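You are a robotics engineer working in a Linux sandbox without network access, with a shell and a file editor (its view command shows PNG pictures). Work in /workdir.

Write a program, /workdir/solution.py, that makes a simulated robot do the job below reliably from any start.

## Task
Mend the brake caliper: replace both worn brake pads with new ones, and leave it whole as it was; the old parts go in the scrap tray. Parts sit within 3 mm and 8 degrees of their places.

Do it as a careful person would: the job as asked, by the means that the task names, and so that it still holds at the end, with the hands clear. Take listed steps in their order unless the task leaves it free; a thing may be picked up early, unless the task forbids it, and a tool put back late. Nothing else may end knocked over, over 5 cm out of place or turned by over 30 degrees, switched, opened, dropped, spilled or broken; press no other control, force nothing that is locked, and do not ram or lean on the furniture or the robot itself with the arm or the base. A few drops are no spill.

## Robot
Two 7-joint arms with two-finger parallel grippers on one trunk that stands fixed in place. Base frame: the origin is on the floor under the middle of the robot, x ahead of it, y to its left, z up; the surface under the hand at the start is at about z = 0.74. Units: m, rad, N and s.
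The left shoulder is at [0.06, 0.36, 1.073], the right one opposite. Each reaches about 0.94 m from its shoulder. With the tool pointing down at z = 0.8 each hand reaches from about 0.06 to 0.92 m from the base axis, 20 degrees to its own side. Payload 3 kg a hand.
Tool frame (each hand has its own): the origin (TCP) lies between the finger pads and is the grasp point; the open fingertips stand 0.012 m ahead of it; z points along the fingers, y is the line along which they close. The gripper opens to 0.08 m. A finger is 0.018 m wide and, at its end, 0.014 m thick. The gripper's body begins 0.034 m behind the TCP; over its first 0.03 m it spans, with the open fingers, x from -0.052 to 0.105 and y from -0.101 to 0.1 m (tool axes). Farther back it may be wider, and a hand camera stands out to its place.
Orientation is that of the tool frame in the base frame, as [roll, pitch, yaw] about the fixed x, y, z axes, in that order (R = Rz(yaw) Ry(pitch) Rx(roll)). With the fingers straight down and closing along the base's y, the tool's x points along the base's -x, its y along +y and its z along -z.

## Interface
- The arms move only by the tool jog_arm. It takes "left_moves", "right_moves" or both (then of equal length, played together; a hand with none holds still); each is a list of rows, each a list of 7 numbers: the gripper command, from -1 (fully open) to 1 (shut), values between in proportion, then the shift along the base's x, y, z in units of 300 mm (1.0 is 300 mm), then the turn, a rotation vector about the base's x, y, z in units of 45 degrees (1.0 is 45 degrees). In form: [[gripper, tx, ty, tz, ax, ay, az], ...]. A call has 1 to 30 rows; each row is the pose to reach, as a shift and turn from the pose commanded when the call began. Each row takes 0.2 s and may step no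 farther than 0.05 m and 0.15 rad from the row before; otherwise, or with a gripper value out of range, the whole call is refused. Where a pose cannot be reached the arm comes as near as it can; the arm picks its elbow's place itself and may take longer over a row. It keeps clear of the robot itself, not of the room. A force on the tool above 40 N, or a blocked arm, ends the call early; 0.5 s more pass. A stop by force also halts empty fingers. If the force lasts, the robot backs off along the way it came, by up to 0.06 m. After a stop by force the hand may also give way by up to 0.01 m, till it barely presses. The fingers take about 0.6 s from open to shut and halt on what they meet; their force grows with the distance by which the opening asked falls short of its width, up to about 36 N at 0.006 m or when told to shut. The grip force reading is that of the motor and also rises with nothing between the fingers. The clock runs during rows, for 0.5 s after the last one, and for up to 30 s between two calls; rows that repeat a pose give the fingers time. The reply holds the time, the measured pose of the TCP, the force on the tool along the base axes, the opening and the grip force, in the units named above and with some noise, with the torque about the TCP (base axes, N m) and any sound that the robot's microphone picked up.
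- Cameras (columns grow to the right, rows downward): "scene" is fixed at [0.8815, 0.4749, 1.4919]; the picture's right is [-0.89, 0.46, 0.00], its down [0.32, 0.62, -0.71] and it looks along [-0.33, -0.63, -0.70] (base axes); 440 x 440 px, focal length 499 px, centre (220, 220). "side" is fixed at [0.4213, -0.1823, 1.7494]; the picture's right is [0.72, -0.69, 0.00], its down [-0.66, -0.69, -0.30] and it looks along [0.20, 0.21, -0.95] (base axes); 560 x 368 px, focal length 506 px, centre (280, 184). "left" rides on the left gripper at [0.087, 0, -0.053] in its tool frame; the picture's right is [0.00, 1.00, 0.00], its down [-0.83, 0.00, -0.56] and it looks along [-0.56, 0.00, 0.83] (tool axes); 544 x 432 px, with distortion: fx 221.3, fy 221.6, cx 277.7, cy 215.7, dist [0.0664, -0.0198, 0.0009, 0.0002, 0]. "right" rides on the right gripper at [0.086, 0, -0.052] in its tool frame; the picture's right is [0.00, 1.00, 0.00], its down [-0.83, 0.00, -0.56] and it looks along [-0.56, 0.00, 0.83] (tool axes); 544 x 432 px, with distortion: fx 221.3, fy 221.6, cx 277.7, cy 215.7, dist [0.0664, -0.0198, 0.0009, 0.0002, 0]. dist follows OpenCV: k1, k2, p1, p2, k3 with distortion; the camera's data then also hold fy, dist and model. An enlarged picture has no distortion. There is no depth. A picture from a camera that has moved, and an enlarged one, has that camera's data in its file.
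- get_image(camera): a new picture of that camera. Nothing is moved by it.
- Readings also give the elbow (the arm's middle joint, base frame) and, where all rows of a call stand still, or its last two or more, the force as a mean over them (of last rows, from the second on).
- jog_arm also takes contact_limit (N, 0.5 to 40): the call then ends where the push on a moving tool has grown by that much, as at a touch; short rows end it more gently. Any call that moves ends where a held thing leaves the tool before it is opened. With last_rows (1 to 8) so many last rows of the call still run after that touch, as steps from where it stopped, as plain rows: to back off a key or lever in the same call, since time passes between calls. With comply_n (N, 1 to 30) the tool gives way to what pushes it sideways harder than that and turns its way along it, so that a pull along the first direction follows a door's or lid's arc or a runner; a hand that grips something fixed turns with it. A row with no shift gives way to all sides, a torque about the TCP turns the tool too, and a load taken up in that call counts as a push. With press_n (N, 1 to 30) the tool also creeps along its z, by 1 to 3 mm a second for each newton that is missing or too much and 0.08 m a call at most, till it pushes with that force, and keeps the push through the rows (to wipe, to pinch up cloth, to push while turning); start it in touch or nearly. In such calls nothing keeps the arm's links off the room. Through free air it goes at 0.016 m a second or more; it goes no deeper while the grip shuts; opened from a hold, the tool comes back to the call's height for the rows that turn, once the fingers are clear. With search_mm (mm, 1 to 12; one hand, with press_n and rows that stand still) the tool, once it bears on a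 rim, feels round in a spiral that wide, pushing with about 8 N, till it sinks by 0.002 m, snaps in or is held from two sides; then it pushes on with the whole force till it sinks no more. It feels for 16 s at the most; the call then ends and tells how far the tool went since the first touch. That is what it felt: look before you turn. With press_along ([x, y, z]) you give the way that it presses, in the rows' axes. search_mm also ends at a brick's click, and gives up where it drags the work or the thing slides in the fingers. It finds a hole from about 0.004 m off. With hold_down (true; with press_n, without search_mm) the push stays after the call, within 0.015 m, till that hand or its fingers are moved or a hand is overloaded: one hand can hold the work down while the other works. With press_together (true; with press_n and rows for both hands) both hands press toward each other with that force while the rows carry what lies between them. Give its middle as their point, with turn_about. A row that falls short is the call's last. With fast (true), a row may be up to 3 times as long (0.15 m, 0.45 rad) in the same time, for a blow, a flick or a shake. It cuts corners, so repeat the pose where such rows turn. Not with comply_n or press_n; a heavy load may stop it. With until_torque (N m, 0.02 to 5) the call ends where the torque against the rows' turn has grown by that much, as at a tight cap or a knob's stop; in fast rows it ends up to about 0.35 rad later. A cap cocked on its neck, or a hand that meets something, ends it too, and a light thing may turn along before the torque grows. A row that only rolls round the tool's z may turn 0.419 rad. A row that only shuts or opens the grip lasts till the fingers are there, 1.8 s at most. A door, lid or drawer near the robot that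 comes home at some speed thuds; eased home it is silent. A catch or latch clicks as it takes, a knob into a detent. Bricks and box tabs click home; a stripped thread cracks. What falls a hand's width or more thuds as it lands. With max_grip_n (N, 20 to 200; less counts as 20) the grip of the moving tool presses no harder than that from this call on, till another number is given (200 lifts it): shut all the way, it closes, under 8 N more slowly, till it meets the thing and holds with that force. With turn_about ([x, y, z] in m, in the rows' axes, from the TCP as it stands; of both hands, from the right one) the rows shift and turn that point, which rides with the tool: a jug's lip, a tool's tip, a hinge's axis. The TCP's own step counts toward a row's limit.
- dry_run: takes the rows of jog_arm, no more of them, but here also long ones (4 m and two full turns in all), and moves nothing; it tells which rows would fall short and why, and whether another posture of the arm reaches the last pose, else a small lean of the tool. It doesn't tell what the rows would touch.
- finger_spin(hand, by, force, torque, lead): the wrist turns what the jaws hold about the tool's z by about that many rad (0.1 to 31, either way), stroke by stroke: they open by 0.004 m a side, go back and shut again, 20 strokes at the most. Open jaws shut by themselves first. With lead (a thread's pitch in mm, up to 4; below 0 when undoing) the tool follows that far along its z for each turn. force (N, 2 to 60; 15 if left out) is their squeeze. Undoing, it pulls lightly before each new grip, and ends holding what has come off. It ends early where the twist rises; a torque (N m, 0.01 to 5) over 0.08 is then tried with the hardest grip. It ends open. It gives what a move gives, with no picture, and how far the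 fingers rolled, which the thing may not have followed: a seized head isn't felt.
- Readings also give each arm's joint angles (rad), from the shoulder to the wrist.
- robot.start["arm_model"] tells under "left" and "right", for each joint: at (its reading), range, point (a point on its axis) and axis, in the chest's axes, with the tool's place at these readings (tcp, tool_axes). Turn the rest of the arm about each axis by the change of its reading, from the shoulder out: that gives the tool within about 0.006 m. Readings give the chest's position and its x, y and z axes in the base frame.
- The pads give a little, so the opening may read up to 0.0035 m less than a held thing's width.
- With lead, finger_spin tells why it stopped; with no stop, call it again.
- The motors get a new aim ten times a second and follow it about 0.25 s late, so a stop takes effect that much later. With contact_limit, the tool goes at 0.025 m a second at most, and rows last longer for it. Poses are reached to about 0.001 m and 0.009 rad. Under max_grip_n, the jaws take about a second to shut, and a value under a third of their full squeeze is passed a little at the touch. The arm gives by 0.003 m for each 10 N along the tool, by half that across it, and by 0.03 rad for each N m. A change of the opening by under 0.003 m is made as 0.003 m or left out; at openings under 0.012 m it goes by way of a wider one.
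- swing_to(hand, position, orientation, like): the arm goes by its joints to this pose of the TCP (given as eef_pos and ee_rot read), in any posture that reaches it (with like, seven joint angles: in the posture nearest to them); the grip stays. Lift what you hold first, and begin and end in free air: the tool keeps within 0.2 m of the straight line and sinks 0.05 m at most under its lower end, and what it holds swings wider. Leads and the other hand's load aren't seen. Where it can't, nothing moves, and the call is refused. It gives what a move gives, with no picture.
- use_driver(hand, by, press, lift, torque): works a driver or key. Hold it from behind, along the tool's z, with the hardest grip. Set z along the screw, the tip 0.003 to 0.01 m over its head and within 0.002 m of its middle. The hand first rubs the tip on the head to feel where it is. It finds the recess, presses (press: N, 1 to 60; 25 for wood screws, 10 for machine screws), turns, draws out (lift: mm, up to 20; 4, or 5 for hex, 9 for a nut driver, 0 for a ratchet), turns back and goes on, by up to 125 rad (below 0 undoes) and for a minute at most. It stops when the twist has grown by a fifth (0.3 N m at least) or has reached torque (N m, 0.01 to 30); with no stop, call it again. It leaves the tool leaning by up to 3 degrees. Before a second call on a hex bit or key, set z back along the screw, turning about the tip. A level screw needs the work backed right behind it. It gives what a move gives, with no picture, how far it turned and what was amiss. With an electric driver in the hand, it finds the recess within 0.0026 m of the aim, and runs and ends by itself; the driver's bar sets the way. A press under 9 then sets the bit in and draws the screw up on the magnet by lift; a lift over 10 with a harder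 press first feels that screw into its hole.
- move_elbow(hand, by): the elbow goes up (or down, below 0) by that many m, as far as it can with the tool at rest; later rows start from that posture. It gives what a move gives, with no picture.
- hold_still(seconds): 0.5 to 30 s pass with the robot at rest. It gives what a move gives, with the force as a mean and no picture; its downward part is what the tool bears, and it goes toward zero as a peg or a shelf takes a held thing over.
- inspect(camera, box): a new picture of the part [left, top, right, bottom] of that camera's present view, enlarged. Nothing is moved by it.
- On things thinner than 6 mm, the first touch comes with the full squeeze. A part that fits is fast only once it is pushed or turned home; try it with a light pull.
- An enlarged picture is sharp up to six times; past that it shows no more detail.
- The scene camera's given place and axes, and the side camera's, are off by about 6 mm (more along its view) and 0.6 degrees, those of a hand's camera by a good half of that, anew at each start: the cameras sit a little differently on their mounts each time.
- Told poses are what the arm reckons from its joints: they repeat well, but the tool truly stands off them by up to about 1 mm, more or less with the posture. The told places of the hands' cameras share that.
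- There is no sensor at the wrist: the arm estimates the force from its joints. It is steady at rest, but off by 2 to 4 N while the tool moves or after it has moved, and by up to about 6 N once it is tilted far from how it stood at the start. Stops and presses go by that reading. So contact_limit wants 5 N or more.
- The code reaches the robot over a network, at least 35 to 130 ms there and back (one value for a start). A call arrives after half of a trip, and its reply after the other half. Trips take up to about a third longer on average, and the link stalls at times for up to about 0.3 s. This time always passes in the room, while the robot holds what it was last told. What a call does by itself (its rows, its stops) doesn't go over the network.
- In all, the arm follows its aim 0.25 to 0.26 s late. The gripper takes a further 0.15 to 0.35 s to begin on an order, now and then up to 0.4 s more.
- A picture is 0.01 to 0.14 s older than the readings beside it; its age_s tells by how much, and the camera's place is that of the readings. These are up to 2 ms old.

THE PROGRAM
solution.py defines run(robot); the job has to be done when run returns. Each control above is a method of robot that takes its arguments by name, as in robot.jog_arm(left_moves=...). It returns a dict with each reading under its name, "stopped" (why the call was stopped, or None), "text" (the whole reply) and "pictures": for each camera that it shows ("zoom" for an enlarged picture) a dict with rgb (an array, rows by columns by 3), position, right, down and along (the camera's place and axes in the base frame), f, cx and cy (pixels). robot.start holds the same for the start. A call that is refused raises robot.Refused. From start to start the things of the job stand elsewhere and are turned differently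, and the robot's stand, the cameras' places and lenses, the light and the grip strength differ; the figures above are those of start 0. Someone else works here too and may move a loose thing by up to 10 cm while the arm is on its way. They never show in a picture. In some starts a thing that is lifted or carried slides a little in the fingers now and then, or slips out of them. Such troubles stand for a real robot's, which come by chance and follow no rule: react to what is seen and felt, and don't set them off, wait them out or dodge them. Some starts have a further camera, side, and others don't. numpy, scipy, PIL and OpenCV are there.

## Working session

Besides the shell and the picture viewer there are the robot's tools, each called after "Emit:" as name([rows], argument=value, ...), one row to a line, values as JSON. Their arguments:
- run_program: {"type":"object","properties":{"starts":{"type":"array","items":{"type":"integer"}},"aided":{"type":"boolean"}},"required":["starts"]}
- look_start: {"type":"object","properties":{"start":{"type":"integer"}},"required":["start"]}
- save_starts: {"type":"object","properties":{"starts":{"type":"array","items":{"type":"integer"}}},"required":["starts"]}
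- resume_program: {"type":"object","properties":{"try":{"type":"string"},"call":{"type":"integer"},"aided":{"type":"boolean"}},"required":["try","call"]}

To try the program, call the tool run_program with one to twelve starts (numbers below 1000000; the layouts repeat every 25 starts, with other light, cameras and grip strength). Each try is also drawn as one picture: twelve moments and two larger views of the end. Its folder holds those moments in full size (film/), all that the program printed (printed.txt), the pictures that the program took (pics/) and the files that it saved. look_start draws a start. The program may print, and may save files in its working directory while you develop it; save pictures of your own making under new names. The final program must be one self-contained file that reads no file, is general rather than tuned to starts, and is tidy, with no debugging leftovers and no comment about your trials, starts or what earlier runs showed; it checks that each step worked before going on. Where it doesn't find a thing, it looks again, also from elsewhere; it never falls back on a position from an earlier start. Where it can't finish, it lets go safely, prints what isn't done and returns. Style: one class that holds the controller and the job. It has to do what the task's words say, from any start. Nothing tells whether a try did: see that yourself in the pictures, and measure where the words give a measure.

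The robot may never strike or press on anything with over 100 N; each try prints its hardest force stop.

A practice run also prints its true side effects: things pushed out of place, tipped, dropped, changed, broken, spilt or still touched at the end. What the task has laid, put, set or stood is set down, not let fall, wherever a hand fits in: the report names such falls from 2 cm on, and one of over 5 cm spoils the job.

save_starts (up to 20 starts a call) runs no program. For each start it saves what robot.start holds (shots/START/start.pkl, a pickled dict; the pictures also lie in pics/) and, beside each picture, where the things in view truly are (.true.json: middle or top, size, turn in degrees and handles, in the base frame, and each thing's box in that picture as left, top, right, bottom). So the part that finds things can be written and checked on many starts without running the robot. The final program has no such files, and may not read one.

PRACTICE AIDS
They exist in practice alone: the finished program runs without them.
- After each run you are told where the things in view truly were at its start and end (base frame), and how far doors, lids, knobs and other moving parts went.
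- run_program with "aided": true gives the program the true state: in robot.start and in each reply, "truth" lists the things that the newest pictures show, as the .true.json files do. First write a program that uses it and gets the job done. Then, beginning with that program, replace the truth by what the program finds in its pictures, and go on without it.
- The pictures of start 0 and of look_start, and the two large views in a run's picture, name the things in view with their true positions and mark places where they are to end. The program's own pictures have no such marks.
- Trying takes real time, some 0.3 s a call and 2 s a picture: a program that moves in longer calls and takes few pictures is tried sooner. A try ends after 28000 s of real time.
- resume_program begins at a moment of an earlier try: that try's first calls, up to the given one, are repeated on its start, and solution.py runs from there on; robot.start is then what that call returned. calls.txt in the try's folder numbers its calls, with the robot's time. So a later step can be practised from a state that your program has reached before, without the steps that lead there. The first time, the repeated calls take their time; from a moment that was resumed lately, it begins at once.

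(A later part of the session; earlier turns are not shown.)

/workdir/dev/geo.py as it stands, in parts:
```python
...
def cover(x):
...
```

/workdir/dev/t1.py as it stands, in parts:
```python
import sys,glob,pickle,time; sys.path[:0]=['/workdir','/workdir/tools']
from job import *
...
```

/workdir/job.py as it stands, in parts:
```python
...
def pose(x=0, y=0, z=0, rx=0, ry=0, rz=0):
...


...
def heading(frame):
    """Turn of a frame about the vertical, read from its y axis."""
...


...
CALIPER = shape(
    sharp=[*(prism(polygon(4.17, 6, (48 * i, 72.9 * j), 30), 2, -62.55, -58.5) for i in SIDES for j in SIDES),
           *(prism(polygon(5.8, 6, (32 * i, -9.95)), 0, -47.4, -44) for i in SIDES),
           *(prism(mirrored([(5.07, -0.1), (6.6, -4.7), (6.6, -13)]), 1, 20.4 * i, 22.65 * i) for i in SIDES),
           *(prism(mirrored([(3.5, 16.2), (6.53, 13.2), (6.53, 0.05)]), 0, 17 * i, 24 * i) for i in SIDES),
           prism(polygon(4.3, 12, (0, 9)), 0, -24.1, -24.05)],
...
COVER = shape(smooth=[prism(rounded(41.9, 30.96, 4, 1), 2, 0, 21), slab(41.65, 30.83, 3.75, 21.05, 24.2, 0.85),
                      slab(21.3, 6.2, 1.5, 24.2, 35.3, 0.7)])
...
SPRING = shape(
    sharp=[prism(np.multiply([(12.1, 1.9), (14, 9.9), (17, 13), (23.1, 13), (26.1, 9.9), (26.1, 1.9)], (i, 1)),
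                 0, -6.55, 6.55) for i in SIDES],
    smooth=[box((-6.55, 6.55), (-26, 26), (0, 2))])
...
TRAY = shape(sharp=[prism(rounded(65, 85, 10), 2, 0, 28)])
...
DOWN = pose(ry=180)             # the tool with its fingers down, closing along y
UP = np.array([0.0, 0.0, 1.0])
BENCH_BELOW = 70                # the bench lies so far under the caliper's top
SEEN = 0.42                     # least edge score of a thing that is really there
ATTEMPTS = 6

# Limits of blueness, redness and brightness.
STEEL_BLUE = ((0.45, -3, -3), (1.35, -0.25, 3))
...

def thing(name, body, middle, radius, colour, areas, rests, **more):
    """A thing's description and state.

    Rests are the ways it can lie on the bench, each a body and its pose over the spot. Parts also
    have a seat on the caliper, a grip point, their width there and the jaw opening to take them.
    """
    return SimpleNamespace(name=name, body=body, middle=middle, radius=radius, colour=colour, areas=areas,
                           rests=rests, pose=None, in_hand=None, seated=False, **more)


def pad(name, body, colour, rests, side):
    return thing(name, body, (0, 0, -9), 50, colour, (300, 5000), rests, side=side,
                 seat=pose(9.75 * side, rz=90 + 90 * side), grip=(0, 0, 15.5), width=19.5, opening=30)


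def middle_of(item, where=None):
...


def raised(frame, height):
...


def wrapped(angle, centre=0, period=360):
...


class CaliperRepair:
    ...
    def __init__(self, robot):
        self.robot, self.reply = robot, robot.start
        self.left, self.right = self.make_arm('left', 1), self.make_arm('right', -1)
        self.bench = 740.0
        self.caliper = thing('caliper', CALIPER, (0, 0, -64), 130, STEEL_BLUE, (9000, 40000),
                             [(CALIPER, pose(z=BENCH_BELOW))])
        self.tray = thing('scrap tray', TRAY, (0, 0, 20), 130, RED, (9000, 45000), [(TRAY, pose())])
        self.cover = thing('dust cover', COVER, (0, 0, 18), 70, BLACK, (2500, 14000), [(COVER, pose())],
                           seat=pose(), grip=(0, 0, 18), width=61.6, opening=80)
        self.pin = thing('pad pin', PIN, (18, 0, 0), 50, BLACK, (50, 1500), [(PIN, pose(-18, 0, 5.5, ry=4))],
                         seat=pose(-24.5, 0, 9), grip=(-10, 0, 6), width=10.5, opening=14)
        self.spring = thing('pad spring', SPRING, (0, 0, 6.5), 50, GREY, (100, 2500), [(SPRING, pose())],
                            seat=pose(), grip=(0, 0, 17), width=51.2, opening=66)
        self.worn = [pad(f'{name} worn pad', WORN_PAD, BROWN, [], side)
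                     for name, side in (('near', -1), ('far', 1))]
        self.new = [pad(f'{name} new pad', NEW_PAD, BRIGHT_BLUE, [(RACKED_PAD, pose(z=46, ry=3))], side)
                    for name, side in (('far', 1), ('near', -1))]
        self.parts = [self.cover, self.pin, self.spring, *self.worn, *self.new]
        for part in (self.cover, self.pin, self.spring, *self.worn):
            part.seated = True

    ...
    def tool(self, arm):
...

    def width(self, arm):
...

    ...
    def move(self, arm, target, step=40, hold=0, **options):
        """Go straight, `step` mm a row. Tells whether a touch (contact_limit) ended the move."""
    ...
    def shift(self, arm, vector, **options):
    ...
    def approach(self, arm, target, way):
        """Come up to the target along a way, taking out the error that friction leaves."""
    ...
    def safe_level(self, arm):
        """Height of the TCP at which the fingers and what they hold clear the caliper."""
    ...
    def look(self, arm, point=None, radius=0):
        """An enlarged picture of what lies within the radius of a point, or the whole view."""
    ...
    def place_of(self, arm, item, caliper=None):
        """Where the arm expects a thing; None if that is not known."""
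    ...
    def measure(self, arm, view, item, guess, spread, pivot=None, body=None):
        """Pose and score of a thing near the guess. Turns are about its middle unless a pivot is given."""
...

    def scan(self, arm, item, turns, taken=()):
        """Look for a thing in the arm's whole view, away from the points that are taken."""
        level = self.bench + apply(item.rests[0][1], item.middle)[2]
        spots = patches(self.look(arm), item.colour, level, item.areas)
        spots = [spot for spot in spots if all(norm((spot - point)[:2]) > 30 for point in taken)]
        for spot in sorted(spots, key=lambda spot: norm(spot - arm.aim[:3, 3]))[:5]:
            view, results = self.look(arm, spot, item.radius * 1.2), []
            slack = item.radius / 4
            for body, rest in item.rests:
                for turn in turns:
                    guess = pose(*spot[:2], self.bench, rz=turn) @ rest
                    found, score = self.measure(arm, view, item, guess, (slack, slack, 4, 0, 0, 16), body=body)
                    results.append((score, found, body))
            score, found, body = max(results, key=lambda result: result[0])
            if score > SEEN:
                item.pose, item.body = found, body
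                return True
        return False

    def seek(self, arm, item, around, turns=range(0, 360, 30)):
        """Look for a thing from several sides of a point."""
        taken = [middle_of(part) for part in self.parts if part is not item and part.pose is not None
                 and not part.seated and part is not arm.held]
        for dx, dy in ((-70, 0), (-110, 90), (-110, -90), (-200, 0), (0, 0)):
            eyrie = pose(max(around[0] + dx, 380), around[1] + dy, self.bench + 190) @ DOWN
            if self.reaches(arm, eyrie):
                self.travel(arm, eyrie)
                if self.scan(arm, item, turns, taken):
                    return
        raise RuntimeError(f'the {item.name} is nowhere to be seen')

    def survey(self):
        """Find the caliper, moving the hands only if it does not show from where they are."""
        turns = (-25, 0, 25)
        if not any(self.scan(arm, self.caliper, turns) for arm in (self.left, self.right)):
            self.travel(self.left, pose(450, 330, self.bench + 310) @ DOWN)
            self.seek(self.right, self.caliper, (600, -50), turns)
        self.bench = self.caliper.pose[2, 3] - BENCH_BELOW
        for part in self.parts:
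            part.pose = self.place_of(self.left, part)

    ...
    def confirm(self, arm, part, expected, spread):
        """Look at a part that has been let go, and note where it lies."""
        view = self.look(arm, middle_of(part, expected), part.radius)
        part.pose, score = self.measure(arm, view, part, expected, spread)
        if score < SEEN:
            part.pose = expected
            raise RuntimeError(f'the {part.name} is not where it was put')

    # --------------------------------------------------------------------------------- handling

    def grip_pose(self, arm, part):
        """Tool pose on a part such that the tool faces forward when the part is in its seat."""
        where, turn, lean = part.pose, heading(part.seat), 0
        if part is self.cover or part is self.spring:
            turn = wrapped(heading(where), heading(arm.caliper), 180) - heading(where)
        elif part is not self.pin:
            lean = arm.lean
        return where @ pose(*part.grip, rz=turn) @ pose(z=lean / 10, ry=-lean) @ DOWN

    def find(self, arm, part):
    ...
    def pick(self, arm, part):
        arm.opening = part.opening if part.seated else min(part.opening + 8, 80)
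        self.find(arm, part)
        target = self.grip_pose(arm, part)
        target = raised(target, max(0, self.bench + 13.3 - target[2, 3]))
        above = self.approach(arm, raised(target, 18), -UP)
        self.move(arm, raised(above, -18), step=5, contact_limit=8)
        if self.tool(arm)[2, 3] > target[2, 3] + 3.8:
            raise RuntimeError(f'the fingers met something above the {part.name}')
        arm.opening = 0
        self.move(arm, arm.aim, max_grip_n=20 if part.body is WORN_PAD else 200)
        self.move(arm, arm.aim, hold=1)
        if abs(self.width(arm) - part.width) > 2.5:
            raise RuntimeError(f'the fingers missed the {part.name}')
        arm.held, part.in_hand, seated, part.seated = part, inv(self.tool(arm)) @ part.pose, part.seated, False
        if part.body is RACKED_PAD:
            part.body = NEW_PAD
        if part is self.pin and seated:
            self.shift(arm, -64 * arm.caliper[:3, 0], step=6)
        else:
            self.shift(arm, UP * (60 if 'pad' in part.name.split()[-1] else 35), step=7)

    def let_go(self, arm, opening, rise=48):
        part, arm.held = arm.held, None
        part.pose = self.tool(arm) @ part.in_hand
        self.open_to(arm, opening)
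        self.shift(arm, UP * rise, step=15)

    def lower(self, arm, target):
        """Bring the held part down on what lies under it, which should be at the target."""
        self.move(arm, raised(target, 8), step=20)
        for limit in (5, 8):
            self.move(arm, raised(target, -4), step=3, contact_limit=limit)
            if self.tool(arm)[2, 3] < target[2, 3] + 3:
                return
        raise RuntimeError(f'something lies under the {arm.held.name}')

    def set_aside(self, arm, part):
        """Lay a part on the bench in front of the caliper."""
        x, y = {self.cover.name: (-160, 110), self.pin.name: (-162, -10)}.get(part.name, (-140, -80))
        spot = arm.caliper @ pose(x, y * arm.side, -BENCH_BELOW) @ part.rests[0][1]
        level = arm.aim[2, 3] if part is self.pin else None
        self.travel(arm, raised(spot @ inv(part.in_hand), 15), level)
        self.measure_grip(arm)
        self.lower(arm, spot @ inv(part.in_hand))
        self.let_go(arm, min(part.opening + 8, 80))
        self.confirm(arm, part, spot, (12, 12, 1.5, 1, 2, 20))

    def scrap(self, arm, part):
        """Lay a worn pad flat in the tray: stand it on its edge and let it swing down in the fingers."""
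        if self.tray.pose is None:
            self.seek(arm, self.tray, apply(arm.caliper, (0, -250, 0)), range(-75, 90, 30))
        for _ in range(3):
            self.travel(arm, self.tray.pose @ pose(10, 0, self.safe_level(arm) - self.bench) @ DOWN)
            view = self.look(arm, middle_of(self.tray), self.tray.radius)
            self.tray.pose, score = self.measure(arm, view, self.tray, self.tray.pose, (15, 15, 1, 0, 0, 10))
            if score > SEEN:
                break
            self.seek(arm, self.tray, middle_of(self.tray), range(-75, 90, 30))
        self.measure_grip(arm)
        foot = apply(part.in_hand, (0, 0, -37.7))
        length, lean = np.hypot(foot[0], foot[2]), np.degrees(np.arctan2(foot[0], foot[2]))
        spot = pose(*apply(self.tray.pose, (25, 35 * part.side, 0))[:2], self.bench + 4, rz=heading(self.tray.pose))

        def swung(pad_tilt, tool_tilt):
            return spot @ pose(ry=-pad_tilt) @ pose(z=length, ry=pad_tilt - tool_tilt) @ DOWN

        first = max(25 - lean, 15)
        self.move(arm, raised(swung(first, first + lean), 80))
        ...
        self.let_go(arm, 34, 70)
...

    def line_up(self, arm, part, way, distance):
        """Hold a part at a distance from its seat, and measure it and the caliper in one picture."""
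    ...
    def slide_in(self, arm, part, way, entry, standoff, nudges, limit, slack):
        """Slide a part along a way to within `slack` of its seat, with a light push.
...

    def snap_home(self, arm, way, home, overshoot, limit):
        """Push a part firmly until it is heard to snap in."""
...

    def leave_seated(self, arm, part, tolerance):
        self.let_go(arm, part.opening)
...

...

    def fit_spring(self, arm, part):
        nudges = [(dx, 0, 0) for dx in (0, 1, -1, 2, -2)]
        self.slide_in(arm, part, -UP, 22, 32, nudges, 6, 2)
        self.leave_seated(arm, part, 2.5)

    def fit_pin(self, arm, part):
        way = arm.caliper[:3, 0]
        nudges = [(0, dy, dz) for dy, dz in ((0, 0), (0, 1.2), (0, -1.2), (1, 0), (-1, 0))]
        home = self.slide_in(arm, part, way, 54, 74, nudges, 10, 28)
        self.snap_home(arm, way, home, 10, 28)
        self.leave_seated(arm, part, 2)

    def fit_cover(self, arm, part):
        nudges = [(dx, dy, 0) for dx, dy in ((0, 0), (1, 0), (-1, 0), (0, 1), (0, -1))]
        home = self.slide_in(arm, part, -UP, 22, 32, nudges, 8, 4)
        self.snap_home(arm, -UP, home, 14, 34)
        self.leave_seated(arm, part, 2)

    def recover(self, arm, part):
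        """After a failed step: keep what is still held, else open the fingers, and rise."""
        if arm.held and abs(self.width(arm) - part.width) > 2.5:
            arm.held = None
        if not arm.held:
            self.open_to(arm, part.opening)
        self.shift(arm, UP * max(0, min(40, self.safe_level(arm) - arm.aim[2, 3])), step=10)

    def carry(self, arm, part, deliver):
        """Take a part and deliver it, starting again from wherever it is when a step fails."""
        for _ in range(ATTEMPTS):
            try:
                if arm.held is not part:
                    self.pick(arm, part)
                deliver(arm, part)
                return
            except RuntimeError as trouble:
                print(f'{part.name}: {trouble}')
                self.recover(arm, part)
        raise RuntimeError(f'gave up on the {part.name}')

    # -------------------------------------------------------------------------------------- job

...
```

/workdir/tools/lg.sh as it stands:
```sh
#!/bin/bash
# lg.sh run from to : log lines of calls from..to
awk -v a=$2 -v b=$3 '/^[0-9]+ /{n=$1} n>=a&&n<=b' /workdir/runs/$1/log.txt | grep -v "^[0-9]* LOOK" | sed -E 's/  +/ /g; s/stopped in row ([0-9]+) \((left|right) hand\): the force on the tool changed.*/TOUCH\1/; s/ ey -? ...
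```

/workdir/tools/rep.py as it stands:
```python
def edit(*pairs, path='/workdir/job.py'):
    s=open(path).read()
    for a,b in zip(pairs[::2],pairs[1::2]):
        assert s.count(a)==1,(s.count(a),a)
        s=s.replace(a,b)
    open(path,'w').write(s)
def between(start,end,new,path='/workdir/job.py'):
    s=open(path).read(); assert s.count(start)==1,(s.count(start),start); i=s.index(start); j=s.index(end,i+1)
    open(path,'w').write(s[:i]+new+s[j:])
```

```bash
cd /workdir; cat > /tmp/e.py <<'EOF'
import sys; sys.path[:0]=['/workdir/tools']
from rep import *
edit("""def thing(name, body, middle, radius, colour, areas, rests, **more):""",
"""def thing(name, body, middle, radius, colour, areas, rests, turns, **more):""",
"""    Rests are the ways it can lie on the bench, each a body and its pose over the spot. Parts also
    have a seat on the caliper, a grip point, their width there and the jaw opening to take them.
""","""    Rests are the ways it can lie on the bench, each a body and its pose over the spot, and turns
    the headings to try. Parts also have a seat on the caliper, a grip point, their width there,
    the jaw opening to take them, the lift that frees them and a place to wait on the bench.
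""",
"rests=rests, pose=None,","rests=rests, turns=turns, pose=None,",
"""(300, 5000), rests, side=side,
                 seat=pose(9.75 * side, rz=90 + 90 * side), grip=(0, 0, 15.5), width=19.5, opening=30)""",
"""(300, 5000), rests, ALL_ROUND, side=side,
                 seat=pose(9.75 * side, rz=90 + 90 * side), grip=(0, 0, 15.5), width=19.5, opening=30, lift=60)""",
"ATTEMPTS = 6\n","ATTEMPTS = 6\nALL_ROUND, HALF_ROUND = range(0, 360, 30), range(-75, 90, 30)\n",
"[(CALIPER, pose(z=BENCH_BELOW))])","[(CALIPER, pose(z=BENCH_BELOW))], (-25, 0, 25))",
"(9000, 45000), [(TRAY, pose())])","(9000, 45000), [(TRAY, pose())], HALF_ROUND)",
"""[(COVER, pose())],
                           seat=pose(), grip=(0, 0, 18), width=61.6, opening=80)""",
"""[(COVER, pose())], HALF_ROUND,
                           seat=pose(), grip=(0, 0, 18), width=61.6, opening=80, lift=35, park=(-160, 110))""",
"""                         seat=pose(-24.5, 0, 9), grip=(-10, 0, 6), width=10.5, opening=14)""",
"""                         ALL_ROUND, seat=pose(-24.5, 0, 9), grip=(-10.5, 0, 7.3), width=10.5, opening=14, lift=35,
                         park=(-162, -10))""",
"""[(SPRING, pose())],
                            seat=pose(), grip=(0, 0, 17), width=51.2, opening=66)""",
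"""[(SPRING, pose())], HALF_ROUND,
                            seat=pose(), grip=(0, 0, 17), width=51.2, opening=66, lift=35, park=(-140, -80))""",
"def scan(self, arm, item, turns, taken=()):","def scan(self, arm, item, taken=()):",
"for turn in turns:","for turn in item.turns:",
"def seek(self, arm, item, around, turns=range(0, 360, 30)):","def seek(self, arm, item, around):",
"self.scan(arm, item, turns, taken)","self.scan(arm, item, taken)",
"        turns = (-25, 0, 25)\n","",
"self.scan(arm, self.caliper, turns)","self.scan(arm, self.caliper)",
"(600, -50), turns)","(600, -50))",
"(0, -250, 0)), range(-75, 90, 30))","(0, -250, 0)))",
"middle_of(self.tray), range(-75, 90, 30))","middle_of(self.tray))",
"""        where, turn, lean = part.pose, heading(part.seat), 0
        if part is self.cover or part is self.spring:
            turn = wrapped(heading(where), heading(arm.caliper), 180) - heading(where)
        elif part is not self.pin:
            lean = arm.lean
        return where @ pose(*part.grip, rz=turn) @ pose(z=lean / 10, ry=-lean) @ DOWN
""","""        lean = arm.lean if any(part is pad for pad in self.worn + self.new) else 0
        return part.pose @ pose(*part.grip, rz=heading(part.seat)) @ pose(z=lean / 10, ry=-lean) @ DOWN
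""",
"""        arm.held, part.in_hand, seated, part.seated = part, inv(self.tool(arm)) @ part.pose, part.seated, False
""","""        arm.held, part.in_hand, part.seated = part, inv(self.tool(arm)) @ part.pose, False
""",
"""        if part is self.pin and seated:
            self.shift(arm, -64 * arm.caliper[:3, 0], step=6)
        else:
            self.shift(arm, UP * (60 if 'pad' in part.name.split()[-1] else 35), step=7)
""","""        self.withdraw(arm)

    def withdraw(self, arm):
        \"\"\"Take the held part clear of where it is: a threaded pin along its holes, all else upward.\"\"\"
        x, y, z = (inv(arm.caliper @ self.pin.seat) @ self.place_of(arm, arm.held))[:3, 3]
        if arm.held is self.pin and x > -55 and np.hypot(y, z) < 5:
            self.shift(arm, -(64 + x) * arm.caliper[:3, 0], step=6)
        else:
            self.shift(arm, UP * min(arm.held.lift, max(0, self.safe_level(arm) - arm.aim[2, 3])), step=7)
""",
"raised(target, -4), step=3, contact_limit=limit)","raised(target, -3), step=2, contact_limit=limit)",
"""        x, y = {self.cover.name: (-160, 110), self.pin.name: (-162, -10)}.get(part.name, (-140, -80))
""","""        x, y = part.park
""")
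between("    def snap_home(","    def leave_seated(",'''    def press_home(self, arm, way, home, overshoot, limit):
        """Push firmly toward the tool's pose at home, and tell whether the part was heard to snap in."""
        self.shift(arm, way * ((home - self.tool(arm))[:3, 3] @ way + overshoot), step=3, contact_limit=limit)
        snapped = 'snap' in self.reply['text']
        self.move(arm, self.tool(arm))
        return snapped

''')
between("    def fit_spring(","    def carry(",'''    def fit_spring(self, arm, part):
        """Pass the spring between the pads' tabs edge first, then level it, which spreads them."""
        caliper = self.line_up(arm, part, -UP, 32)

        def holding(x, z, tilt):
            return caliper @ pose(x, 0, z, ry=-tilt) @ inv(part.in_hand)

        self.move(arm, holding(3, 30, 38))
        self.approach(arm, holding(3, 25, 38), -UP)
        for target in (holding(2.2, 21, 38), holding(0, 17, 38), holding(0, 11, 38)):
            if self.move(arm, target, step=3, contact_limit=8):
                raise RuntimeError('the pad spring catches on a pad')
        self.move(arm, holding(0, 11, 19))
        self.move(arm, holding(0, 11, 0))
        self.lower(arm, holding(0, 0, 0))
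        self.leave_seated(arm, part, 2.5)

    def fit_pin(self, arm, part):
        """Thread the pin and push it home; if it slides in the grip, with the shut fingertips."""
        way = arm.caliper[:3, 0]
        nudges = [(0, dy, dz) for dy, dz in ((0, 0), (0, 1.2), (0, -1.2), (1, 0), (-1, 0))]
        home = self.slide_in(arm, part, way, 54, 74, nudges, 10, 28)
        snapped = self.press_home(arm, way, home, 4, 20)
        if not snapped:
            self.let_go(arm, part.opening, 16)
            arm.opening = 0
            home = arm.caliper @ part.seat @ pose(-21.2, 0, 6.5) @ DOWN
            self.move(arm, pose(*-28 * way + 16 * UP) @ home, hold=3)
            self.approach(arm, pose(*-28 * way) @ home, -UP)
            if not any(self.press_home(arm, way, home, 10, limit) for limit in (28, 34)):
                raise RuntimeError('the pad pin did not snap in')
            self.shift(arm, -6 * way)
        self.leave_seated(arm, part, 2)

    def fit_cover(self, arm, part):
        nudges = [(dx, dy, 0) for dx, dy in ((0, 0), (1, 0), (-1, 0), (0, 1), (0, -1))]
        home = self.slide_in(arm, part, -UP, 22, 32, nudges, 8, 4)
        if not any(self.press_home(arm, -UP, home, 14 + extra, 34 + extra) for extra in (0, 3)):
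            raise RuntimeError('the dust cover did not snap on')
        self.leave_seated(arm, part, 2)

    def recover(self, arm, part):
        """After a failed step: keep what is still held, else open the fingers, and get clear."""
        if arm.held and abs(self.width(arm) - part.width) < 2.5:
            self.withdraw(arm)
        else:
            self.let_go(arm, part.opening, np.clip(self.safe_level(arm) - arm.aim[2, 3], 0, 40))

''')
edit("""        part, arm.held = arm.held, None
        part.pose = self.tool(arm) @ part.in_hand
        self.open_to""","""        arm.held = None
        self.open_to""",
"""        view = self.look(arm, middle_of(part, expected), part.radius)
        part.pose, score = self.measure(arm, view, part, expected, spread)
        if score < SEEN:
            part.pose = expected
            raise RuntimeError(f'the {part.name} is not where it was put')
""","""        part.pose = expected
        found, score = self.measure(arm, self.look(arm, middle_of(part), part.radius), part, expected, spread)
        if score < SEEN:
            raise RuntimeError(f'the {part.name} is not where it was put')
        part.pose = found
""")
EOF
python3 /tmp/e.py && python3 -c "import job"; cat solution.py
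```

```text
import sys; sys.path[:0]=['/workdir/dev']
import importlib, wrap; importlib.reload(wrap)
run = wrap.run
```

Emit:
run_program(starts=[1,7,3,2,4,5,6,9,33,35], aided=true)

```text
start 1: the program ran to its end; ended at 338 s after 282 calls; force stops 0; side effects: none; picture: runs/022_start1/film.png
truly, at the start (base frame, m): new brake pad middle [0.729, 0.259, 0.776], turned -90.0 degrees; new brake pad middle [0.729, 0.191, 0.776], turned -90.0 degrees; dust cover middle [0.755, -0.01, 0.828], turned -90.0 degrees; scrap tray top [0.745, -0.275, 0.744], turned -90.0 degrees
truly, at the end (base frame, m): new brake pad middle [0.748, -0.01, 0.8], turned -90.0 degrees; new brake pad middle [0.762, -0.01, 0.8], turned 90.0 degrees; dust cover middle [0.755, -0.01, 0.828], turned -90.0 degrees; worn brake pad middle [0.738, -0.308, 0.746], turned -90.0 degrees; worn brake pad middle [0.739, -0.24, 0.746], turned 90.0 degrees; scrap tray top [0.745, -0.275, 0.744], turned -90.0 degrees; blue plug middle [0.559, -0.6, 0.746], turned -180.0 degrees; black plug middle [0.627, -0.585, 0.746], turned -180.0 degrees; scrap tray middle [0.745, -0.275, 0.754], turned -90.0 degrees; yellow plug middle [0.697, -0.595, 0.746], turned -180.0 degrees

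start 7: the program ran to its end; ended at 348 s after 287 calls; force stops 0; side effects: none; picture: runs/022_start7/film.png
truly, at the start (base frame, m): new brake pad middle [0.629, 0.359, 0.776], turned -90.0 degrees; new brake pad middle [0.629, 0.291, 0.776], turned -90.0 degrees; dust cover middle [0.655, 0.09, 0.828], turned -90.0 degrees; scrap tray top [0.645, -0.175, 0.744], turned -90.0 degrees; scrap tray middle [0.645, -0.175, 0.754], turned -90.0 degrees; leaflet middle [0.916, 0.025, 0.873], turned -102.0 degrees
truly, at the end (base frame, m): new brake pad middle [0.649, 0.09, 0.8], turned -90.0 degrees; new brake pad middle [0.661, 0.09, 0.8], turned 90.0 degrees; dust cover middle [0.655, 0.09, 0.828], turned -90.0 degrees; worn brake pad middle [0.64, -0.21, 0.746], turned -90.0 degrees; worn brake pad middle [0.641, -0.14, 0.746], turned 90.0 degrees; scrap tray top [0.645, -0.175, 0.744], turned -90.0 degrees; black plug middle [0.527, -0.485, 0.746], turned -180.0 degrees; blue plug middle [0.459, -0.5, 0.746], turned -180.0 degrees; scrap tray middle [0.645, -0.175, 0.754], turned -90.0 degrees; yellow plug middle [0.597, -0.495, 0.746], turned -180.0 degrees

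start 3: the program ran to its end; ended at 364 s after 291 calls; force stops 0; side effects: none; picture: runs/022_start3/film.png
truly, at the start (base frame, m): new brake pad middle [0.579, 0.209, 0.776], turned -90.0 degrees; new brake pad middle [0.579, 0.141, 0.776], turned -90.0 degrees; dust cover middle [0.605, -0.06, 0.828], turned -90.0 degrees; scrap tray top [0.595, -0.325, 0.744], turned -90.0 degrees; scrap tray middle [0.595, -0.325, 0.754], turned -90.0 degrees; leaflet middle [0.909, -0.002, 0.873], turned -92.0 degrees
truly, at the end (base frame, m): new brake pad middle [0.599, -0.06, 0.8], turned -90.0 degrees; new brake pad middle [0.612, -0.06, 0.8], turned 90.0 degrees; dust cover middle [0.605, -0.06, 0.828], turned -90.0 degrees; worn brake pad middle [0.587, -0.359, 0.746], turned -90.0 degrees; worn brake pad middle [0.588, -0.29, 0.746], turned 90.0 degrees; scrap tray top [0.595, -0.325, 0.744], turned -90.0 degrees; scrap tray middle [0.595, -0.325, 0.754], turned -90.0 degrees; black plug middle [0.477, -0.635, 0.746], turned -180.0 degrees; blue plug middle [0.409, -0.65, 0.746], turned -180.0 degrees; yellow plug middle [0.547, -0.645, 0.746], turned -180.0 degrees

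start 2: the program ran to its end; ended at 349 s after 283 calls; force stops 0; side effects: none; picture: runs/022_start2/film.png
truly, at the start (base frame, m): new brake pad middle [0.729, 0.259, 0.776], turned -90.0 degrees; new brake pad middle [0.729, 0.191, 0.776], turned -90.0 degrees; dust cover middle [0.755, -0.01, 0.828], turned -90.0 degrees; scrap tray top [0.745, -0.275, 0.744], turned -90.0 degrees; scrap tray middle [0.745, -0.275, 0.754], turned -90.0 degrees
truly, at the end (base frame, m): new brake pad middle [0.749, -0.01, 0.8], turned -90.0 degrees; new brake pad middle [0.761, -0.01, 0.8], turned 90.0 degrees; dust cover middle [0.755, -0.01, 0.828], turned -90.0 degrees; worn brake pad middle [0.741, -0.31, 0.746], turned -89.0 degrees; worn brake pad middle [0.742, -0.239, 0.746], turned 91.0 degrees; scrap tray top [0.745, -0.275, 0.744], turned -90.0 degrees; blue plug middle [0.559, -0.6, 0.746], turned -180.0 degrees; black plug middle [0.627, -0.585, 0.746], turned -180.0 degrees; scrap tray middle [0.745, -0.275, 0.754], turned -90.0 degrees; yellow plug middle [0.697, -0.595, 0.746], turned -180.0 degrees

start 4: the program ran to its end; ended at 357 s after 282 calls; force stops 0; side effects: none; picture: runs/022_start4/film.png
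truly, at the start (base frame, m): new brake pad middle [0.579, 0.209, 0.776], turned -90.0 degrees; new brake pad middle [0.579, 0.141, 0.776], turned -90.0 degrees; dust cover middle [0.605, -0.06, 0.828], turned -90.0 degrees; scrap tray top [0.595, -0.325, 0.744], turned -90.0 degrees; leaflet middle [0.833, 0.021, 0.873], turned -86.0 degrees; scrap tray middle [0.595, -0.325, 0.754], turned -90.0 degrees
truly, at the end (base frame, m): new brake pad middle [0.598, -0.06, 0.8], turned -90.0 degrees; new brake pad middle [0.612, -0.06, 0.8], turned 90.0 degrees; dust cover middle [0.605, -0.06, 0.828], turned -90.0 degrees; worn brake pad middle [0.588, -0.36, 0.746], turned -90.0 degrees; worn brake pad middle [0.589, -0.29, 0.746], turned 90.0 degrees; scrap tray top [0.595, -0.325, 0.744], turned -90.0 degrees; scrap tray middle [0.595, -0.325, 0.754], turned -90.0 degrees; black plug middle [0.477, -0.635, 0.746], turned -180.0 degrees; blue plug middle [0.409, -0.65, 0.746], turned -180.0 degrees; yellow plug middle [0.547, -0.645, 0.746], turned -180.0 degrees

start 5: the program ran to its end; ended at 357 s after 290 calls; force stops 0; side effects: none; picture: runs/022_start5/film.png
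truly, at the start (base frame, m): new brake pad middle [0.679, 0.259, 0.776], turned -90.0 degrees; new brake pad middle [0.679, 0.191, 0.776], turned -90.0 degrees; dust cover middle [0.705, -0.01, 0.828], turned -90.0 degrees; scrap tray top [0.695, -0.275, 0.744], turned -90.0 degrees; scrap tray middle [0.695, -0.275, 0.754], turned -90.0 degrees
truly, at the end (base frame, m): new brake pad middle [0.699, -0.01, 0.8], turned -90.0 degrees; new brake pad middle [0.711, -0.01, 0.8], turned 90.0 degrees; dust cover middle [0.705, -0.01, 0.828], turned -90.0 degrees; worn brake pad middle [0.687, -0.31, 0.746], turned -90.0 degrees; worn brake pad middle [0.688, -0.24, 0.746], turned 90.0 degrees; scrap tray top [0.695, -0.275, 0.744], turned -90.0 degrees; blue plug middle [0.509, -0.6, 0.746], turned -180.0 degrees; black plug middle [0.577, -0.585, 0.746], turned -180.0 degrees; scrap tray middle [0.695, -0.275, 0.754], turned -90.0 degrees; yellow plug middle [0.647, -0.595, 0.746], turned -180.0 degrees

start 6: the program ran to its end; ended at 362 s after 293 calls; force stops 0; side effects: none; picture: runs/022_start6/film.png
truly, at the start (base frame, m): new brake pad middle [0.579, 0.259, 0.776], turned -90.0 degrees; new brake pad middle [0.579, 0.191, 0.776], turned -90.0 degrees; dust cover middle [0.605, -0.01, 0.828], turned -90.0 degrees; scrap tray top [0.595, -0.275, 0.744], turned -90.0 degrees; scrap tray middle [0.595, -0.275, 0.754], turned -90.0 degrees; leaflet middle [0.841, -0.075, 0.873], turned -84.0 degrees
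truly, at the end (base frame, m): new brake pad middle [0.599, -0.01, 0.8], turned -90.0 degrees; new brake pad middle [0.612, -0.009, 0.8], turned 90.0 degrees; dust cover middle [0.605, -0.01, 0.828], turned -90.0 degrees; worn brake pad middle [0.589, -0.31, 0.746], turned -90.0 degrees; worn brake pad middle [0.589, -0.241, 0.746], turned 91.0 degrees; scrap tray top [0.595, -0.275, 0.744], turned -90.0 degrees; scrap tray middle [0.595, -0.275, 0.754], turned -90.0 degrees; black plug middle [0.477, -0.585, 0.746], turned -180.0 degrees; blue plug middle [0.409, -0.6, 0.746], turned -180.0 degrees; yellow plug middle [0.547, -0.595, 0.746], turned -180.0 degrees
[26] dust cover: stopped in row 5 (right hand): the held thing left the tool; the commanded pose is now the measure

start 9: the program ran to its end; ended at 351 s after 291 calls; force stops 0; side effects: none; picture: runs/022_start9/film.png
truly, at the start (base frame, m): new brake pad middle [0.679, 0.259, 0.776], turned -90.0 degrees; new brake pad middle [0.679, 0.191, 0.776], turned -90.0 degrees; dust cover middle [0.705, -0.01, 0.828], turned -90.0 degrees; scrap tray top [0.695, -0.275, 0.744], turned -90.0 degrees; scrap tray middle [0.695, -0.275, 0.754], turned -90.0 degrees
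truly, at the end (base frame, m): new brake pad middle [0.698, -0.01, 0.8], turned -90.0 degrees; new brake pad middle [0.711, -0.01, 0.8], turned 90.0 degrees; dust cover middle [0.705, -0.01, 0.828], turned -90.0 degrees; worn brake pad middle [0.691, -0.31, 0.746], turned -90.0 degrees; worn brake pad middle [0.692, -0.239, 0.746], turned 90.0 degrees; scrap tray top [0.695, -0.275, 0.744], turned -90.0 degrees; blue plug middle [0.509, -0.6, 0.746], turned -180.0 degrees; black plug middle [0.577, -0.585, 0.746], turned -180.0 degrees; scrap tray middle [0.695, -0.275, 0.754], turned -90.0 degrees; yellow plug middle [0.647, -0.595, 0.746], turned -180.0 degrees

start 33: the program ran to its end; ended at 347 s after 289 calls; force stops 0; side effects: none; picture: runs/022_start33/film.png
truly, at the start (base frame, m): new brake pad middle [0.729, 0.309, 0.776], turned -90.0 degrees; new brake pad middle [0.729, 0.241, 0.776], turned -90.0 degrees; dust cover middle [0.755, 0.04, 0.828], turned -90.0 degrees; scrap tray top [0.745, -0.225, 0.744], turned -90.0 degrees; scrap tray middle [0.745, -0.225, 0.754], turned -90.0 degrees; black plug middle [0.627, -0.535, 0.746], turned -180.0 degrees; yellow plug middle [0.697, -0.545, 0.746], turned -180.0 degrees; blue plug middle [0.559, -0.55, 0.746], turned -180.0 degrees
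truly, at the end (base frame, m): new brake pad middle [0.748, 0.04, 0.8], turned -90.0 degrees; new brake pad middle [0.761, 0.04, 0.8], turned 90.0 degrees; dust cover middle [0.755, 0.04, 0.828], turned -90.0 degrees; worn brake pad middle [0.739, -0.26, 0.746], turned -90.0 degrees; worn brake pad middle [0.742, -0.19, 0.746], turned 90.0 degrees; scrap tray top [0.745, -0.225, 0.744], turned -90.0 degrees; blue plug middle [0.559, -0.55, 0.746], turned -180.0 degrees; black plug middle [0.627, -0.535, 0.746], turned -180.0 degrees; scrap tray middle [0.745, -0.225, 0.754], turned -90.0 degrees; yellow plug middle [0.697, -0.545, 0.746], turned -180.0 degrees

start 35: the program ran to its end; ended at 344 s after 289 calls; force stops 0; side effects: none; picture: runs/022_start35/film.png
truly, at the start (base frame, m): new brake pad middle [0.579, 0.309, 0.776], turned -90.0 degrees; new brake pad middle [0.579, 0.241, 0.776], turned -90.0 degrees; dust cover middle [0.605, 0.04, 0.828], turned -90.0 degrees; scrap tray top [0.595, -0.225, 0.744], turned -90.0 degrees; scrap tray middle [0.595, -0.225, 0.754], turned -90.0 degrees; leaflet middle [0.839, -0.014, 0.873], turned -95.0 degrees
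truly, at the end (base frame, m): new brake pad middle [0.598, 0.04, 0.8], turned -90.0 degrees; new brake pad middle [0.611, 0.04, 0.8], turned 90.0 degrees; dust cover middle [0.605, 0.04, 0.828], turned -90.0 degrees; worn brake pad middle [0.59, -0.259, 0.746], turned -90.0 degrees; worn brake pad middle [0.589, -0.192, 0.746], turned 90.0 degrees; scrap tray top [0.595, -0.225, 0.744], turned -90.0 degrees; scrap tray middle [0.595, -0.225, 0.754], turned -90.0 degrees; black plug middle [0.477, -0.535, 0.746], turned -180.0 degrees; blue plug middle [0.409, -0.55, 0.746], turned -180.0 degrees; yellow plug middle [0.547, -0.545, 0.746], turned -180.0 degrees
```

```bash
cd /workdir; for s in 1 3 7; do grep -E "^[0-9]+ fit_(spring|pin)|confirm (SPRING|PIN)" runs/022_start$s/log.txt | tail -n +3 | sed -E 's/  +/ /g; s/stopped in row ([0-9]+) \((left|right) hand\): the force on the tool changed.*/TOUCH\1/; s/ ey -?[0-9.]+//; s/ t [0-9.]+//' | cut -c1-140 | grep -v "approach\|travel"; echo; done; tools/lg.sh 022_start6 20 36
```

```text
222 fit_spring r [748.2 -9.2 853.5 -0.2 -37.9 0.2] F [-0.9 1.5 1.9] w 51.1 g 30 
226 fit_spring r [746.9 -8.7 843.6 -0.3 -37.8 0.2] F [1.4 2.1 1.6] w 51.1 g 30 
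227 fit_spring r [745.3 -9. 839.9 -0.3 -37.8 0.2] F [0.5 1.6 1.1] w 51.1 g 30 
228 fit_spring r [745.1 -8.4 833.4 -0.3 -37.8 0.2] F [0.6 2.4 1. ] w 51.1 g 30 
229 fit_spring r [749.5 -9.5 835.5 -0.1 -18.8 0.3] F [1.8 1.2 0.1] w 51.1 g 30 
230 fit_spring r [754.2 -8.4 836.7 -0.4 0.1 0.2] F [0.5 1.4 0.5] w 51.1 g 30 
231 fit_spring/lower r [754.4 -9.2 833.9 -0.3 0.2 0.2] F [1.4 1.6 1.1] w 51.1 g 30 
232 fit_spring/lower r [755.3 -9. 826.1 -0.3 0.1 0.2] F [1.2 1.1 1.5] w 51.1 g 30 TOUCH6
233 fit_spring/leave_seated/let_go/open_to r [755.3 -9. 826.1 -0.3 0.1 0.2] F [1.2 1. 1.3] w 66.2 g 0 
234 fit_spring/leave_seated/let_go/shift r [754.6 -9.1 874.6 -0.3 0.1 0.2] F [0.6 1.7 0. ] w 66.2 g 0 
 fit v33 confirm SPRING 0.66 [755.8 -9. 810. -0. -0.3 0.2] d [ 1.1 -0. -0.2 -0. -0.3 -0. ]
252 fit_pin/slide_in r [698.5 -8.8 825.7 0.1 0.2 -0.3] F [1.6 1.8 0.5] w 10.8 g 30 TOUCH14
253 fit_pin/press_home/shift r [719.7 -8.6 826.2 0. 0.6 -0.3] F [-12.2 1.9 2.3] w 10.8 g 30 heard: snap
254 fit_pin/press_home r [719.6 -8.8 826.4 0.1 0.7 -0.1] F [ 1. 4.5 -2. ] w 10.8 g 30 
255 fit_pin/leave_seated/let_go/open_to r [719.8 -8.9 827.2 0.1 0.7 -0.1] F [ 0.1 2.1 -0.2] w 13.9 g 0 
256 fit_pin/leave_seated/let_go/shift r [719.4 -9.5 875.1 0.1 0.7 -0.1] F [-0.2 1.5 0. ] w 13.9 g 0 
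 fit v36 confirm PIN 0.71 [729.8 -9.1 819.3 -0. 0.2 0.1] d [-0.4 -0.1 0. -0. 0.2 -0.1]

222 fit_spring r [596.2 -59.9 852.9 -0.2 -37.4 0.4] F [-1.1 0.3 0. ] w 50.8 g 41 
226 fit_spring r [596.4 -60.2 844.1 -0.2 -37.4 0.4] F [-0.8 2. 1.4] w 50.7 g 41 
227 fit_spring r [593.8 -59.8 839.2 -0.2 -37.4 0.4] F [0.3 2. 1.9] w 50.7 g 40 
228 fit_spring r [593.5 -60.1 833.6 -0.1 -37.4 0.4] F [-0.8 1.9 2.2] w 50.7 g 41 
229 fit_spring r [598.5 -59.9 836.2 0.2 -18.3 -0.1] F [-0.6 0.4 -0.4] w 50.7 g 41 
230 fit_spring r [604.4 -59.9 837.5 0.2 0.5 0.4] F [0.5 1.1 0.5] w 50.7 g 41 
231 fit_spring/lower r [604.4 -60.5 834.7 0.2 0.4 0.3] F [0. 2. 0.7] w 50.7 g 41 
232 fit_spring/lower r [604.2 -59.8 826.6 0.2 0.4 0.3] F [-0.2 0.5 0.5] w 50.7 g 41 TOUCH6
233 fit_spring/leave_seated/let_go/open_to r [604.2 -59.8 826.6 0.2 0.4 0.3] F [-0.2 0.6 0. ] w 65.7 g 0 
234 fit_spring/leave_seated/let_go/shift r [604.3 -60.7 874. 0.2 0.4 0.3] F [ 0.1 0.3 -0.3] w 65.7 g 0 
 fit v33 confirm SPRING 0.73 [604.5 -59.8 809.4 0. -0.1 0.3] d [-0.3 -0.3 -0.4 0. -0.1 0.2]
252 fit_pin/slide_in r [549. -59.6 824.9 -0.2 1. 0.2] F [0.7 0.8 0.7] w 10.6 g 40 TOUCH14
253 fit_pin/press_home/shift r [554.6 -59.6 824.9 -0.5 1.1 0.1] F [5.7 0.2 0.5] w 10.6 g 41 TOUCH5
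254 fit_pin/press_home r [554.3 -59.9 825.7 -0.4 1. 0.2] F [ 6.2 1.8 -0.1] w 10.6 g 41 
255 fit_pin/let_go/open_to r [554.3 -59.8 825.7 -0.5 1. 0.1] F [-0.1 0.8 1.7] w 13.6 g 0 
256 fit_pin/let_go/shift r [552.6 -59.4 841.7 -0.5 1. 0.1] F [-0.9 0.9 0.1] w 13.6 g 0 
257 fit_pin r [528.8 -60. 841.3 -0.3 0. 0.1] F [0.3 0.4 0.9] w 0.0 g 32 
261 fit_pin/<genexpr>/press_home/shift r [558.4 -59.1 824.6 -0.3 0.3 0.3] F [-3.4 0.8 0.7] w 0.0 g 32 heard: snap | TOUCH13
262 fit_pin/<genexpr>/press_home r [558.4 -59.4 824.9 -0.3 0.3 0.3] F [-2.3 1.3 0.2] w 0.0 g 32 
263 fit_pin/shift r [553.2 -59.8 825.1 -0.2 0.1 0.3] F [-0.2 1.3 0.5] w 0.0 g 32 
264 fit_pin/leave_seated/let_go/open_to r [553.1 -59.8 825.3 0.3 -0. 0.3] F [-1.3 1.4 0.8] w 14.0 g 0 
265 fit_pin/leave_seated/let_go/shift r [552.7 -59.9 873.5 -0.1 0. 0.3] F [-0.1 0.8 0.4] w 14.0 g 0 
 fit v36 confirm PIN 0.71 [579.8 -59.4 819.1 -0. 0. -0.2] d [-0.5 0.1 0.3 -0. 0. -0.2]

218 fit_spring l [648.9 90.5 853.5 0.2 -37.6 0.1] F [-1.1 0.5 0.5] w 50.8 g 32 
222 fit_spring l [647.6 90.5 844.8 -0. -37.6 0. ] F [-0.5 -0.5 0.5] w 50.8 g 34 
223 fit_spring l [645.3 90.3 839.6 -0. -37.6 -0.1] F [-1.2 -0.9 0.4] w 50.8 g 33 
224 fit_spring l [645.4 90.3 833.7 -0. -37.6 0. ] F [-2.2 -1.6 1. ] w 50.8 g 33 
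225 fit_spring l [650.3 90.4 836.8 -0. -18.8 0.2] F [-0.8 -0.9 -0.9] w 50.8 g 33 
226 fit_spring l [655.6 90.5 838. 0. 0.4 -0. ] F [-1.6 -1.1 -0.3] w 50.8 g 33 
227 fit_spring/lower l [655.9 90.7 835. 0.1 0.3 0. ] F [-1.6 -1.2 0.1] w 50.8 g 33 
228 fit_spring/lower l [656.1 90.3 826.9 -0. 0.3 0. ] F [-1.3 -1.1 0.8] w 50.8 g 33 TOUCH6
229 fit_spring/leave_seated/let_go/open_to l [656.1 90.3 826.9 -0. 0.3 0. ] F [-1.2 -1.1 0.5] w 66.0 g 0 
230 fit_spring/leave_seated/let_go/shift l [656. 90.6 874.5 -0. 0.3 0. ] F [-1.2 -1. -0.9] w 66.0 g 0 
 fit v33 confirm SPRING 0.70 [655.9 90.3 809.8 -0.1 -0.2 -0.2] d [ 1. 0.5 -0.2 -0.1 -0.2 -0.2]
248 fit_pin/slide_in l [599.6 89.7 825.8 -0. 0.4 0.1] F [-0.4 -1.3 -0.5] w 10.6 g 33 TOUCH14
249 fit_pin/press_home/shift l [611.7 89.7 826.7 0.1 0.4 0.1] F [ 0.8 -1.2 -2. ] w 10.6 g 33 TOUCH7
250 fit_pin/press_home l [611.7 89.7 826.7 0.1 0.4 0.1] F [-0.2 -1.3 -1.5] w 10.6 g 33 
251 fit_pin/let_go/open_to l [610.9 90.1 826.5 -0.2 0.4 -0.3] F [-2. -0.7 -0.2] w 13.5 g 0 
252 fit_pin/let_go/shift l [610.5 90.2 842.8 -0.2 0.4 -0.2] F [-1. -1.4 -0.9] w 13.5 g 0 
253 fit_pin l [579.8 90.4 840.9 -0.3 -0.1 -0.2] F [-0.3 -0.9 0.7] w 0.0 g 25 
257 fit_pin/<genexpr>/press_home/shift l [608.4 88.6 824.3 0.5 0.3 0.1] F [-6.6 0.6 0.3] w 0.0 g 26 heard: snap | TOUCH13
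258 fit_pin/<genexpr>/press_home l [608.4 89.5 824.8 -0. 0. 0.1] F [-5.8 -0.5 -0.1] w 0.0 g 25 
259 fit_pin/shift l [603.2 89.4 824.8 -0.1 -0.2 0.1] F [-1.4 -0.9 -0.2] w 0.0 g 25 
260 fit_pin/leave_seated/let_go/open_to l [603.2 89.4 824.9 -0.1 -0.2 0.1] F [-1.4 -1. -0.2] w 13.9 g 0 
261 fit_pin/leave_seated/let_go/shift l [602.8 89.8 873.2 -0.1 -0.2 0.1] F [-0.9 -0.2 -0.9] w 13.9 g 0 
 fit v36 confirm PIN 0.70 [631. 89.7 818.7 0. -4.5 0.1] d [ 0.5 -0. 1.1 0. -4.5 0. ]

20 pick/approach r t 18.8 [603.8 -9.7 852.9 -0.1 0.1 -0. ] F [-2.1 0.6 1.5] w 80.0 g 0 
21 pick/approach r t 19.7 [604.8 -9.9 849.3 0.3 0.1 0.4] F [-0.4 0.7 0.5] w 80.0 g 0 
22 pick/approach r t 20.5 [603.7 -9.7 845.2 0.2 0.1 0.4] F [-1.3 2. 1.4] w 80.0 g 0 
23 pick r t 21.9 [604.6 -9.2 826.7 0.2 0.1 -0.1] F [-1.9 1.9 1.1] w 80.0 g 0 
24 pick r t 23.8 [604.6 -9.6 826.5 -0.2 0.2 -0.2] F [-2.5 0.9 -0.3] w 61.6 g 40 
25 pick r t 24.7 [604.6 -9.6 826.5 -0.2 0.2 -0.2] F [-2.5 0.9 -0.4] w 61.6 g 40 
26 pick/withdraw/shift r t 26.9 [604.9 -8.3 860.6 0.1 -0.1 -0.1] F [-0.1 -0.2 0.6] w 0.0 g 31 heard: pop | stopped in row 5 (right hand): the held thing left the tool; th
PRINT dust cover: stopped in row 5 (right hand): the held thing left the tool; the commanded pose is now the measured one
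27 recover/let_go/open_to r t 28.9 [604.8 -8.3 860.7 0.1 -0.1 -0.1] F [-0.2 -0.2 0.7] w 80.0 g 0 
28 recover/let_go/shift r t 29.6 [604.8 -8.3 860.7 0.1 -0.1 -0.1] F [-0.3 -0.3 0.7] w 80.0 g 0 
29 pick/find/travel r t 30.4 [603.6 -9.6 874.2 0.1 -0.1 -0.1] F [-0.2 0.2 0.5] w 80.0 g 0 
 T dust cover (0.605, -0.009, 0.829) -90.0 0
 fit v4 find COVER 0.79 [603.9 -9.3 810.1 0.1 0.1 0.3] d [-0.2 0.3 1.2 0. -0. 0.1]
31 pick/approach r t 31.9 [603.6 -9.4 854. 0.1 0.3 0.2] F [-1.1 2. 0.4] w 80.0 g 0 
32 pick/approach r t 32.6 [603.5 -9.5 849.8 0.1 0.3 0.2] F [-2.3 2.2 1.5] w 80.0 g 0 
33 pick/approach r t 33.4 [604.3 -9.6 846. 0.1 -0.3 0.3] F [-2.1 3. 0.4] w 80.0 g 0 
34 pick r t 34.8 [604.3 -9.6 828.7 0.1 0.3 0.2] F [-0.9 2.2 1.5] w 80.0 g 0 
35 pick r t 36.5 [604.2 -9.6 828.7 0.1 0.3 0.3] F [-1. 2.1 1.5] w 61.5 g 40 
36 pick r t 37.4 [604.2 -9.6 828.7 0.1 0.3 0.3] F [-0.9 2.1 1.5] w 61.5 g 40 
```

```bash
cd /workdir; grep -l "left the tool" runs/*/log.txt | while read f; do echo $f; grep -B1 "left the tool" $f | sed -E 's/  +/ /g' | cut -c1-200; done; ls runs | sed -E 's/_start/ /' | awk '{a[$1]=a[$1]" "$2} END{for(k in a) print k":"a[k]}' | sort
```

```text
runs/016_start11/log.txt
LOOK cover gripped 15
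 lift l t 41.0 [604.3 89.8 858.9 -0.03 0. 0.09] err [0. 0.6 9.1] F [1.8, 2.7, -0.2] w 0.0306 g 0.0 ['heard: pop', 'stopped in row 6 (left hand): the held thing left the tool; the commanded pose is now
--
 T dust cover (0.605, 0.09, 0.829) -90.0 0
 l t 41.7 [604. 90.2 870.2 -0.09 -0.11 0.09] err [ 0.3 -0.4 -0.2] F [0.9, 2.6, 1.3] w 0.0 g 23.6 ['stopped in row 1 (left hand): the held thing left the tool; the commanded pose is now the measured on
--
 r t 105.6 [595.1 90.3 835.2 0.21 -0.17 0.03] err [0.5 0.5 0. ] F [-0.5, 0.6, -1.0] w 0.0196 g 18.0 ['stops so far: 1, the hardest at 49 N']
 lift r t 106.7 [595.3 90.3 857. -0.09 -0.11 -0.03] err [ 0.3 0.5 43.2] F [-0.7, 0.4, -0.5] w 0.0136 g 0.1 ['stops so far: 1, the hardest at 49 N', 'stopped in row 4 (right hand): the held thing left 
--
 r t 135.7 [614.7 90.1 835.3 0.09 0.4 -0.32] err [0.2 0.5 0. ] F [-1.3, 1.7, 0.1] w 0.0196 g 18.3 ['stops so far: 1, the hardest at 49 N']
 lift r t 136.8 [613.8 90.9 857.4 0.09 0.29 -0.32] err [ 1.1 -0.3 42.9] F [-0.6, 0.5, -0.8] w 0.0075 g 0.0 ['stops so far: 1, the hardest at 49 N', 'stopped in row 4 (right hand): the held thing left 
runs/016_start8/log.txt
 r t 137.2 [764.3 39.5 826.6 -0.03 -8.31 0.32] err [ 0.4 0. -0.1] F [-0.3, 0.2, -0.7] w 0.0197 g 17.3 
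 lift r t 138.5 [764.6 39.6 852. -0.03 -8.37 0.32] err [ 0.1 -0.1 39.5] F [1.7, -1.1, -1.1] w 0.0081 g 0.1 ['stopped in row 4 (right hand): the held thing left the tool; the commanded pose is now the 
runs/021_start1/log.txt
PRINT pad pin: the pad pin did not snap in
249 recover/shift r t 293.0 [723.2 -8.5 854.5 -0.3 0.3 0.2] F [0.5 0.8 0.2] w 0.0 g 23 ey -0.24 stopped in row 4 (right hand): the held thing left the tool; the commanded pose is now the measured one
--
 raise RuntimeError(stopped)
RuntimeError: stopped in row 4 (right hand): the held thing left the tool; the commanded pose is now the measured one
runs/021_start7/log.txt
PRINT pad pin: the pad pin did not snap in
318 recover/shift l t 352.0 [623. 88.4 855.7 -0. 0.1 0.1] F [-0.4 0. -0.1] w 0.0 g 24 ey 0.26 stopped in row 4 (left hand): the held thing left the tool; the commanded pose is now the measured one
--
 raise RuntimeError(stopped)
RuntimeError: stopped in row 4 (left hand): the held thing left the tool; the commanded pose is now the measured one
runs/022_start6/log.txt
25 pick r t 24.7 [604.6 -9.6 826.5 -0.2 0.2 -0.2] F [-2.5 0.9 -0.4] w 61.6 g 40 ey -0.25 
26 pick/withdraw/shift r t 26.9 [604.9 -8.3 860.6 0.1 -0.1 -0.1] F [-0.1 -0.2 0.6] w 0.0 g 31 ey -0.26 heard: pop | stopped in row 5 (right hand): the held thing left the tool; the commanded pose is n
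PRINT dust cover: stopped in row 5 (right hand): the held thing left the tool; the commanded pose is now the measured one
002: 0
003: 2
004: 0
005: 0
006: 0
007: 0
008: 0
009: 0
010: 0
011: 0
012: 0
013: 0
014: 0 10 5
015: 1 3
016: 10 11 2 25 4 5 6 7 8 9
017: 25 3
018: 5
019: 5
020: 5
021: 0 1 10 11 25 3 7 8
022: 1 2 3 33 35 4 5 6 7 9
```

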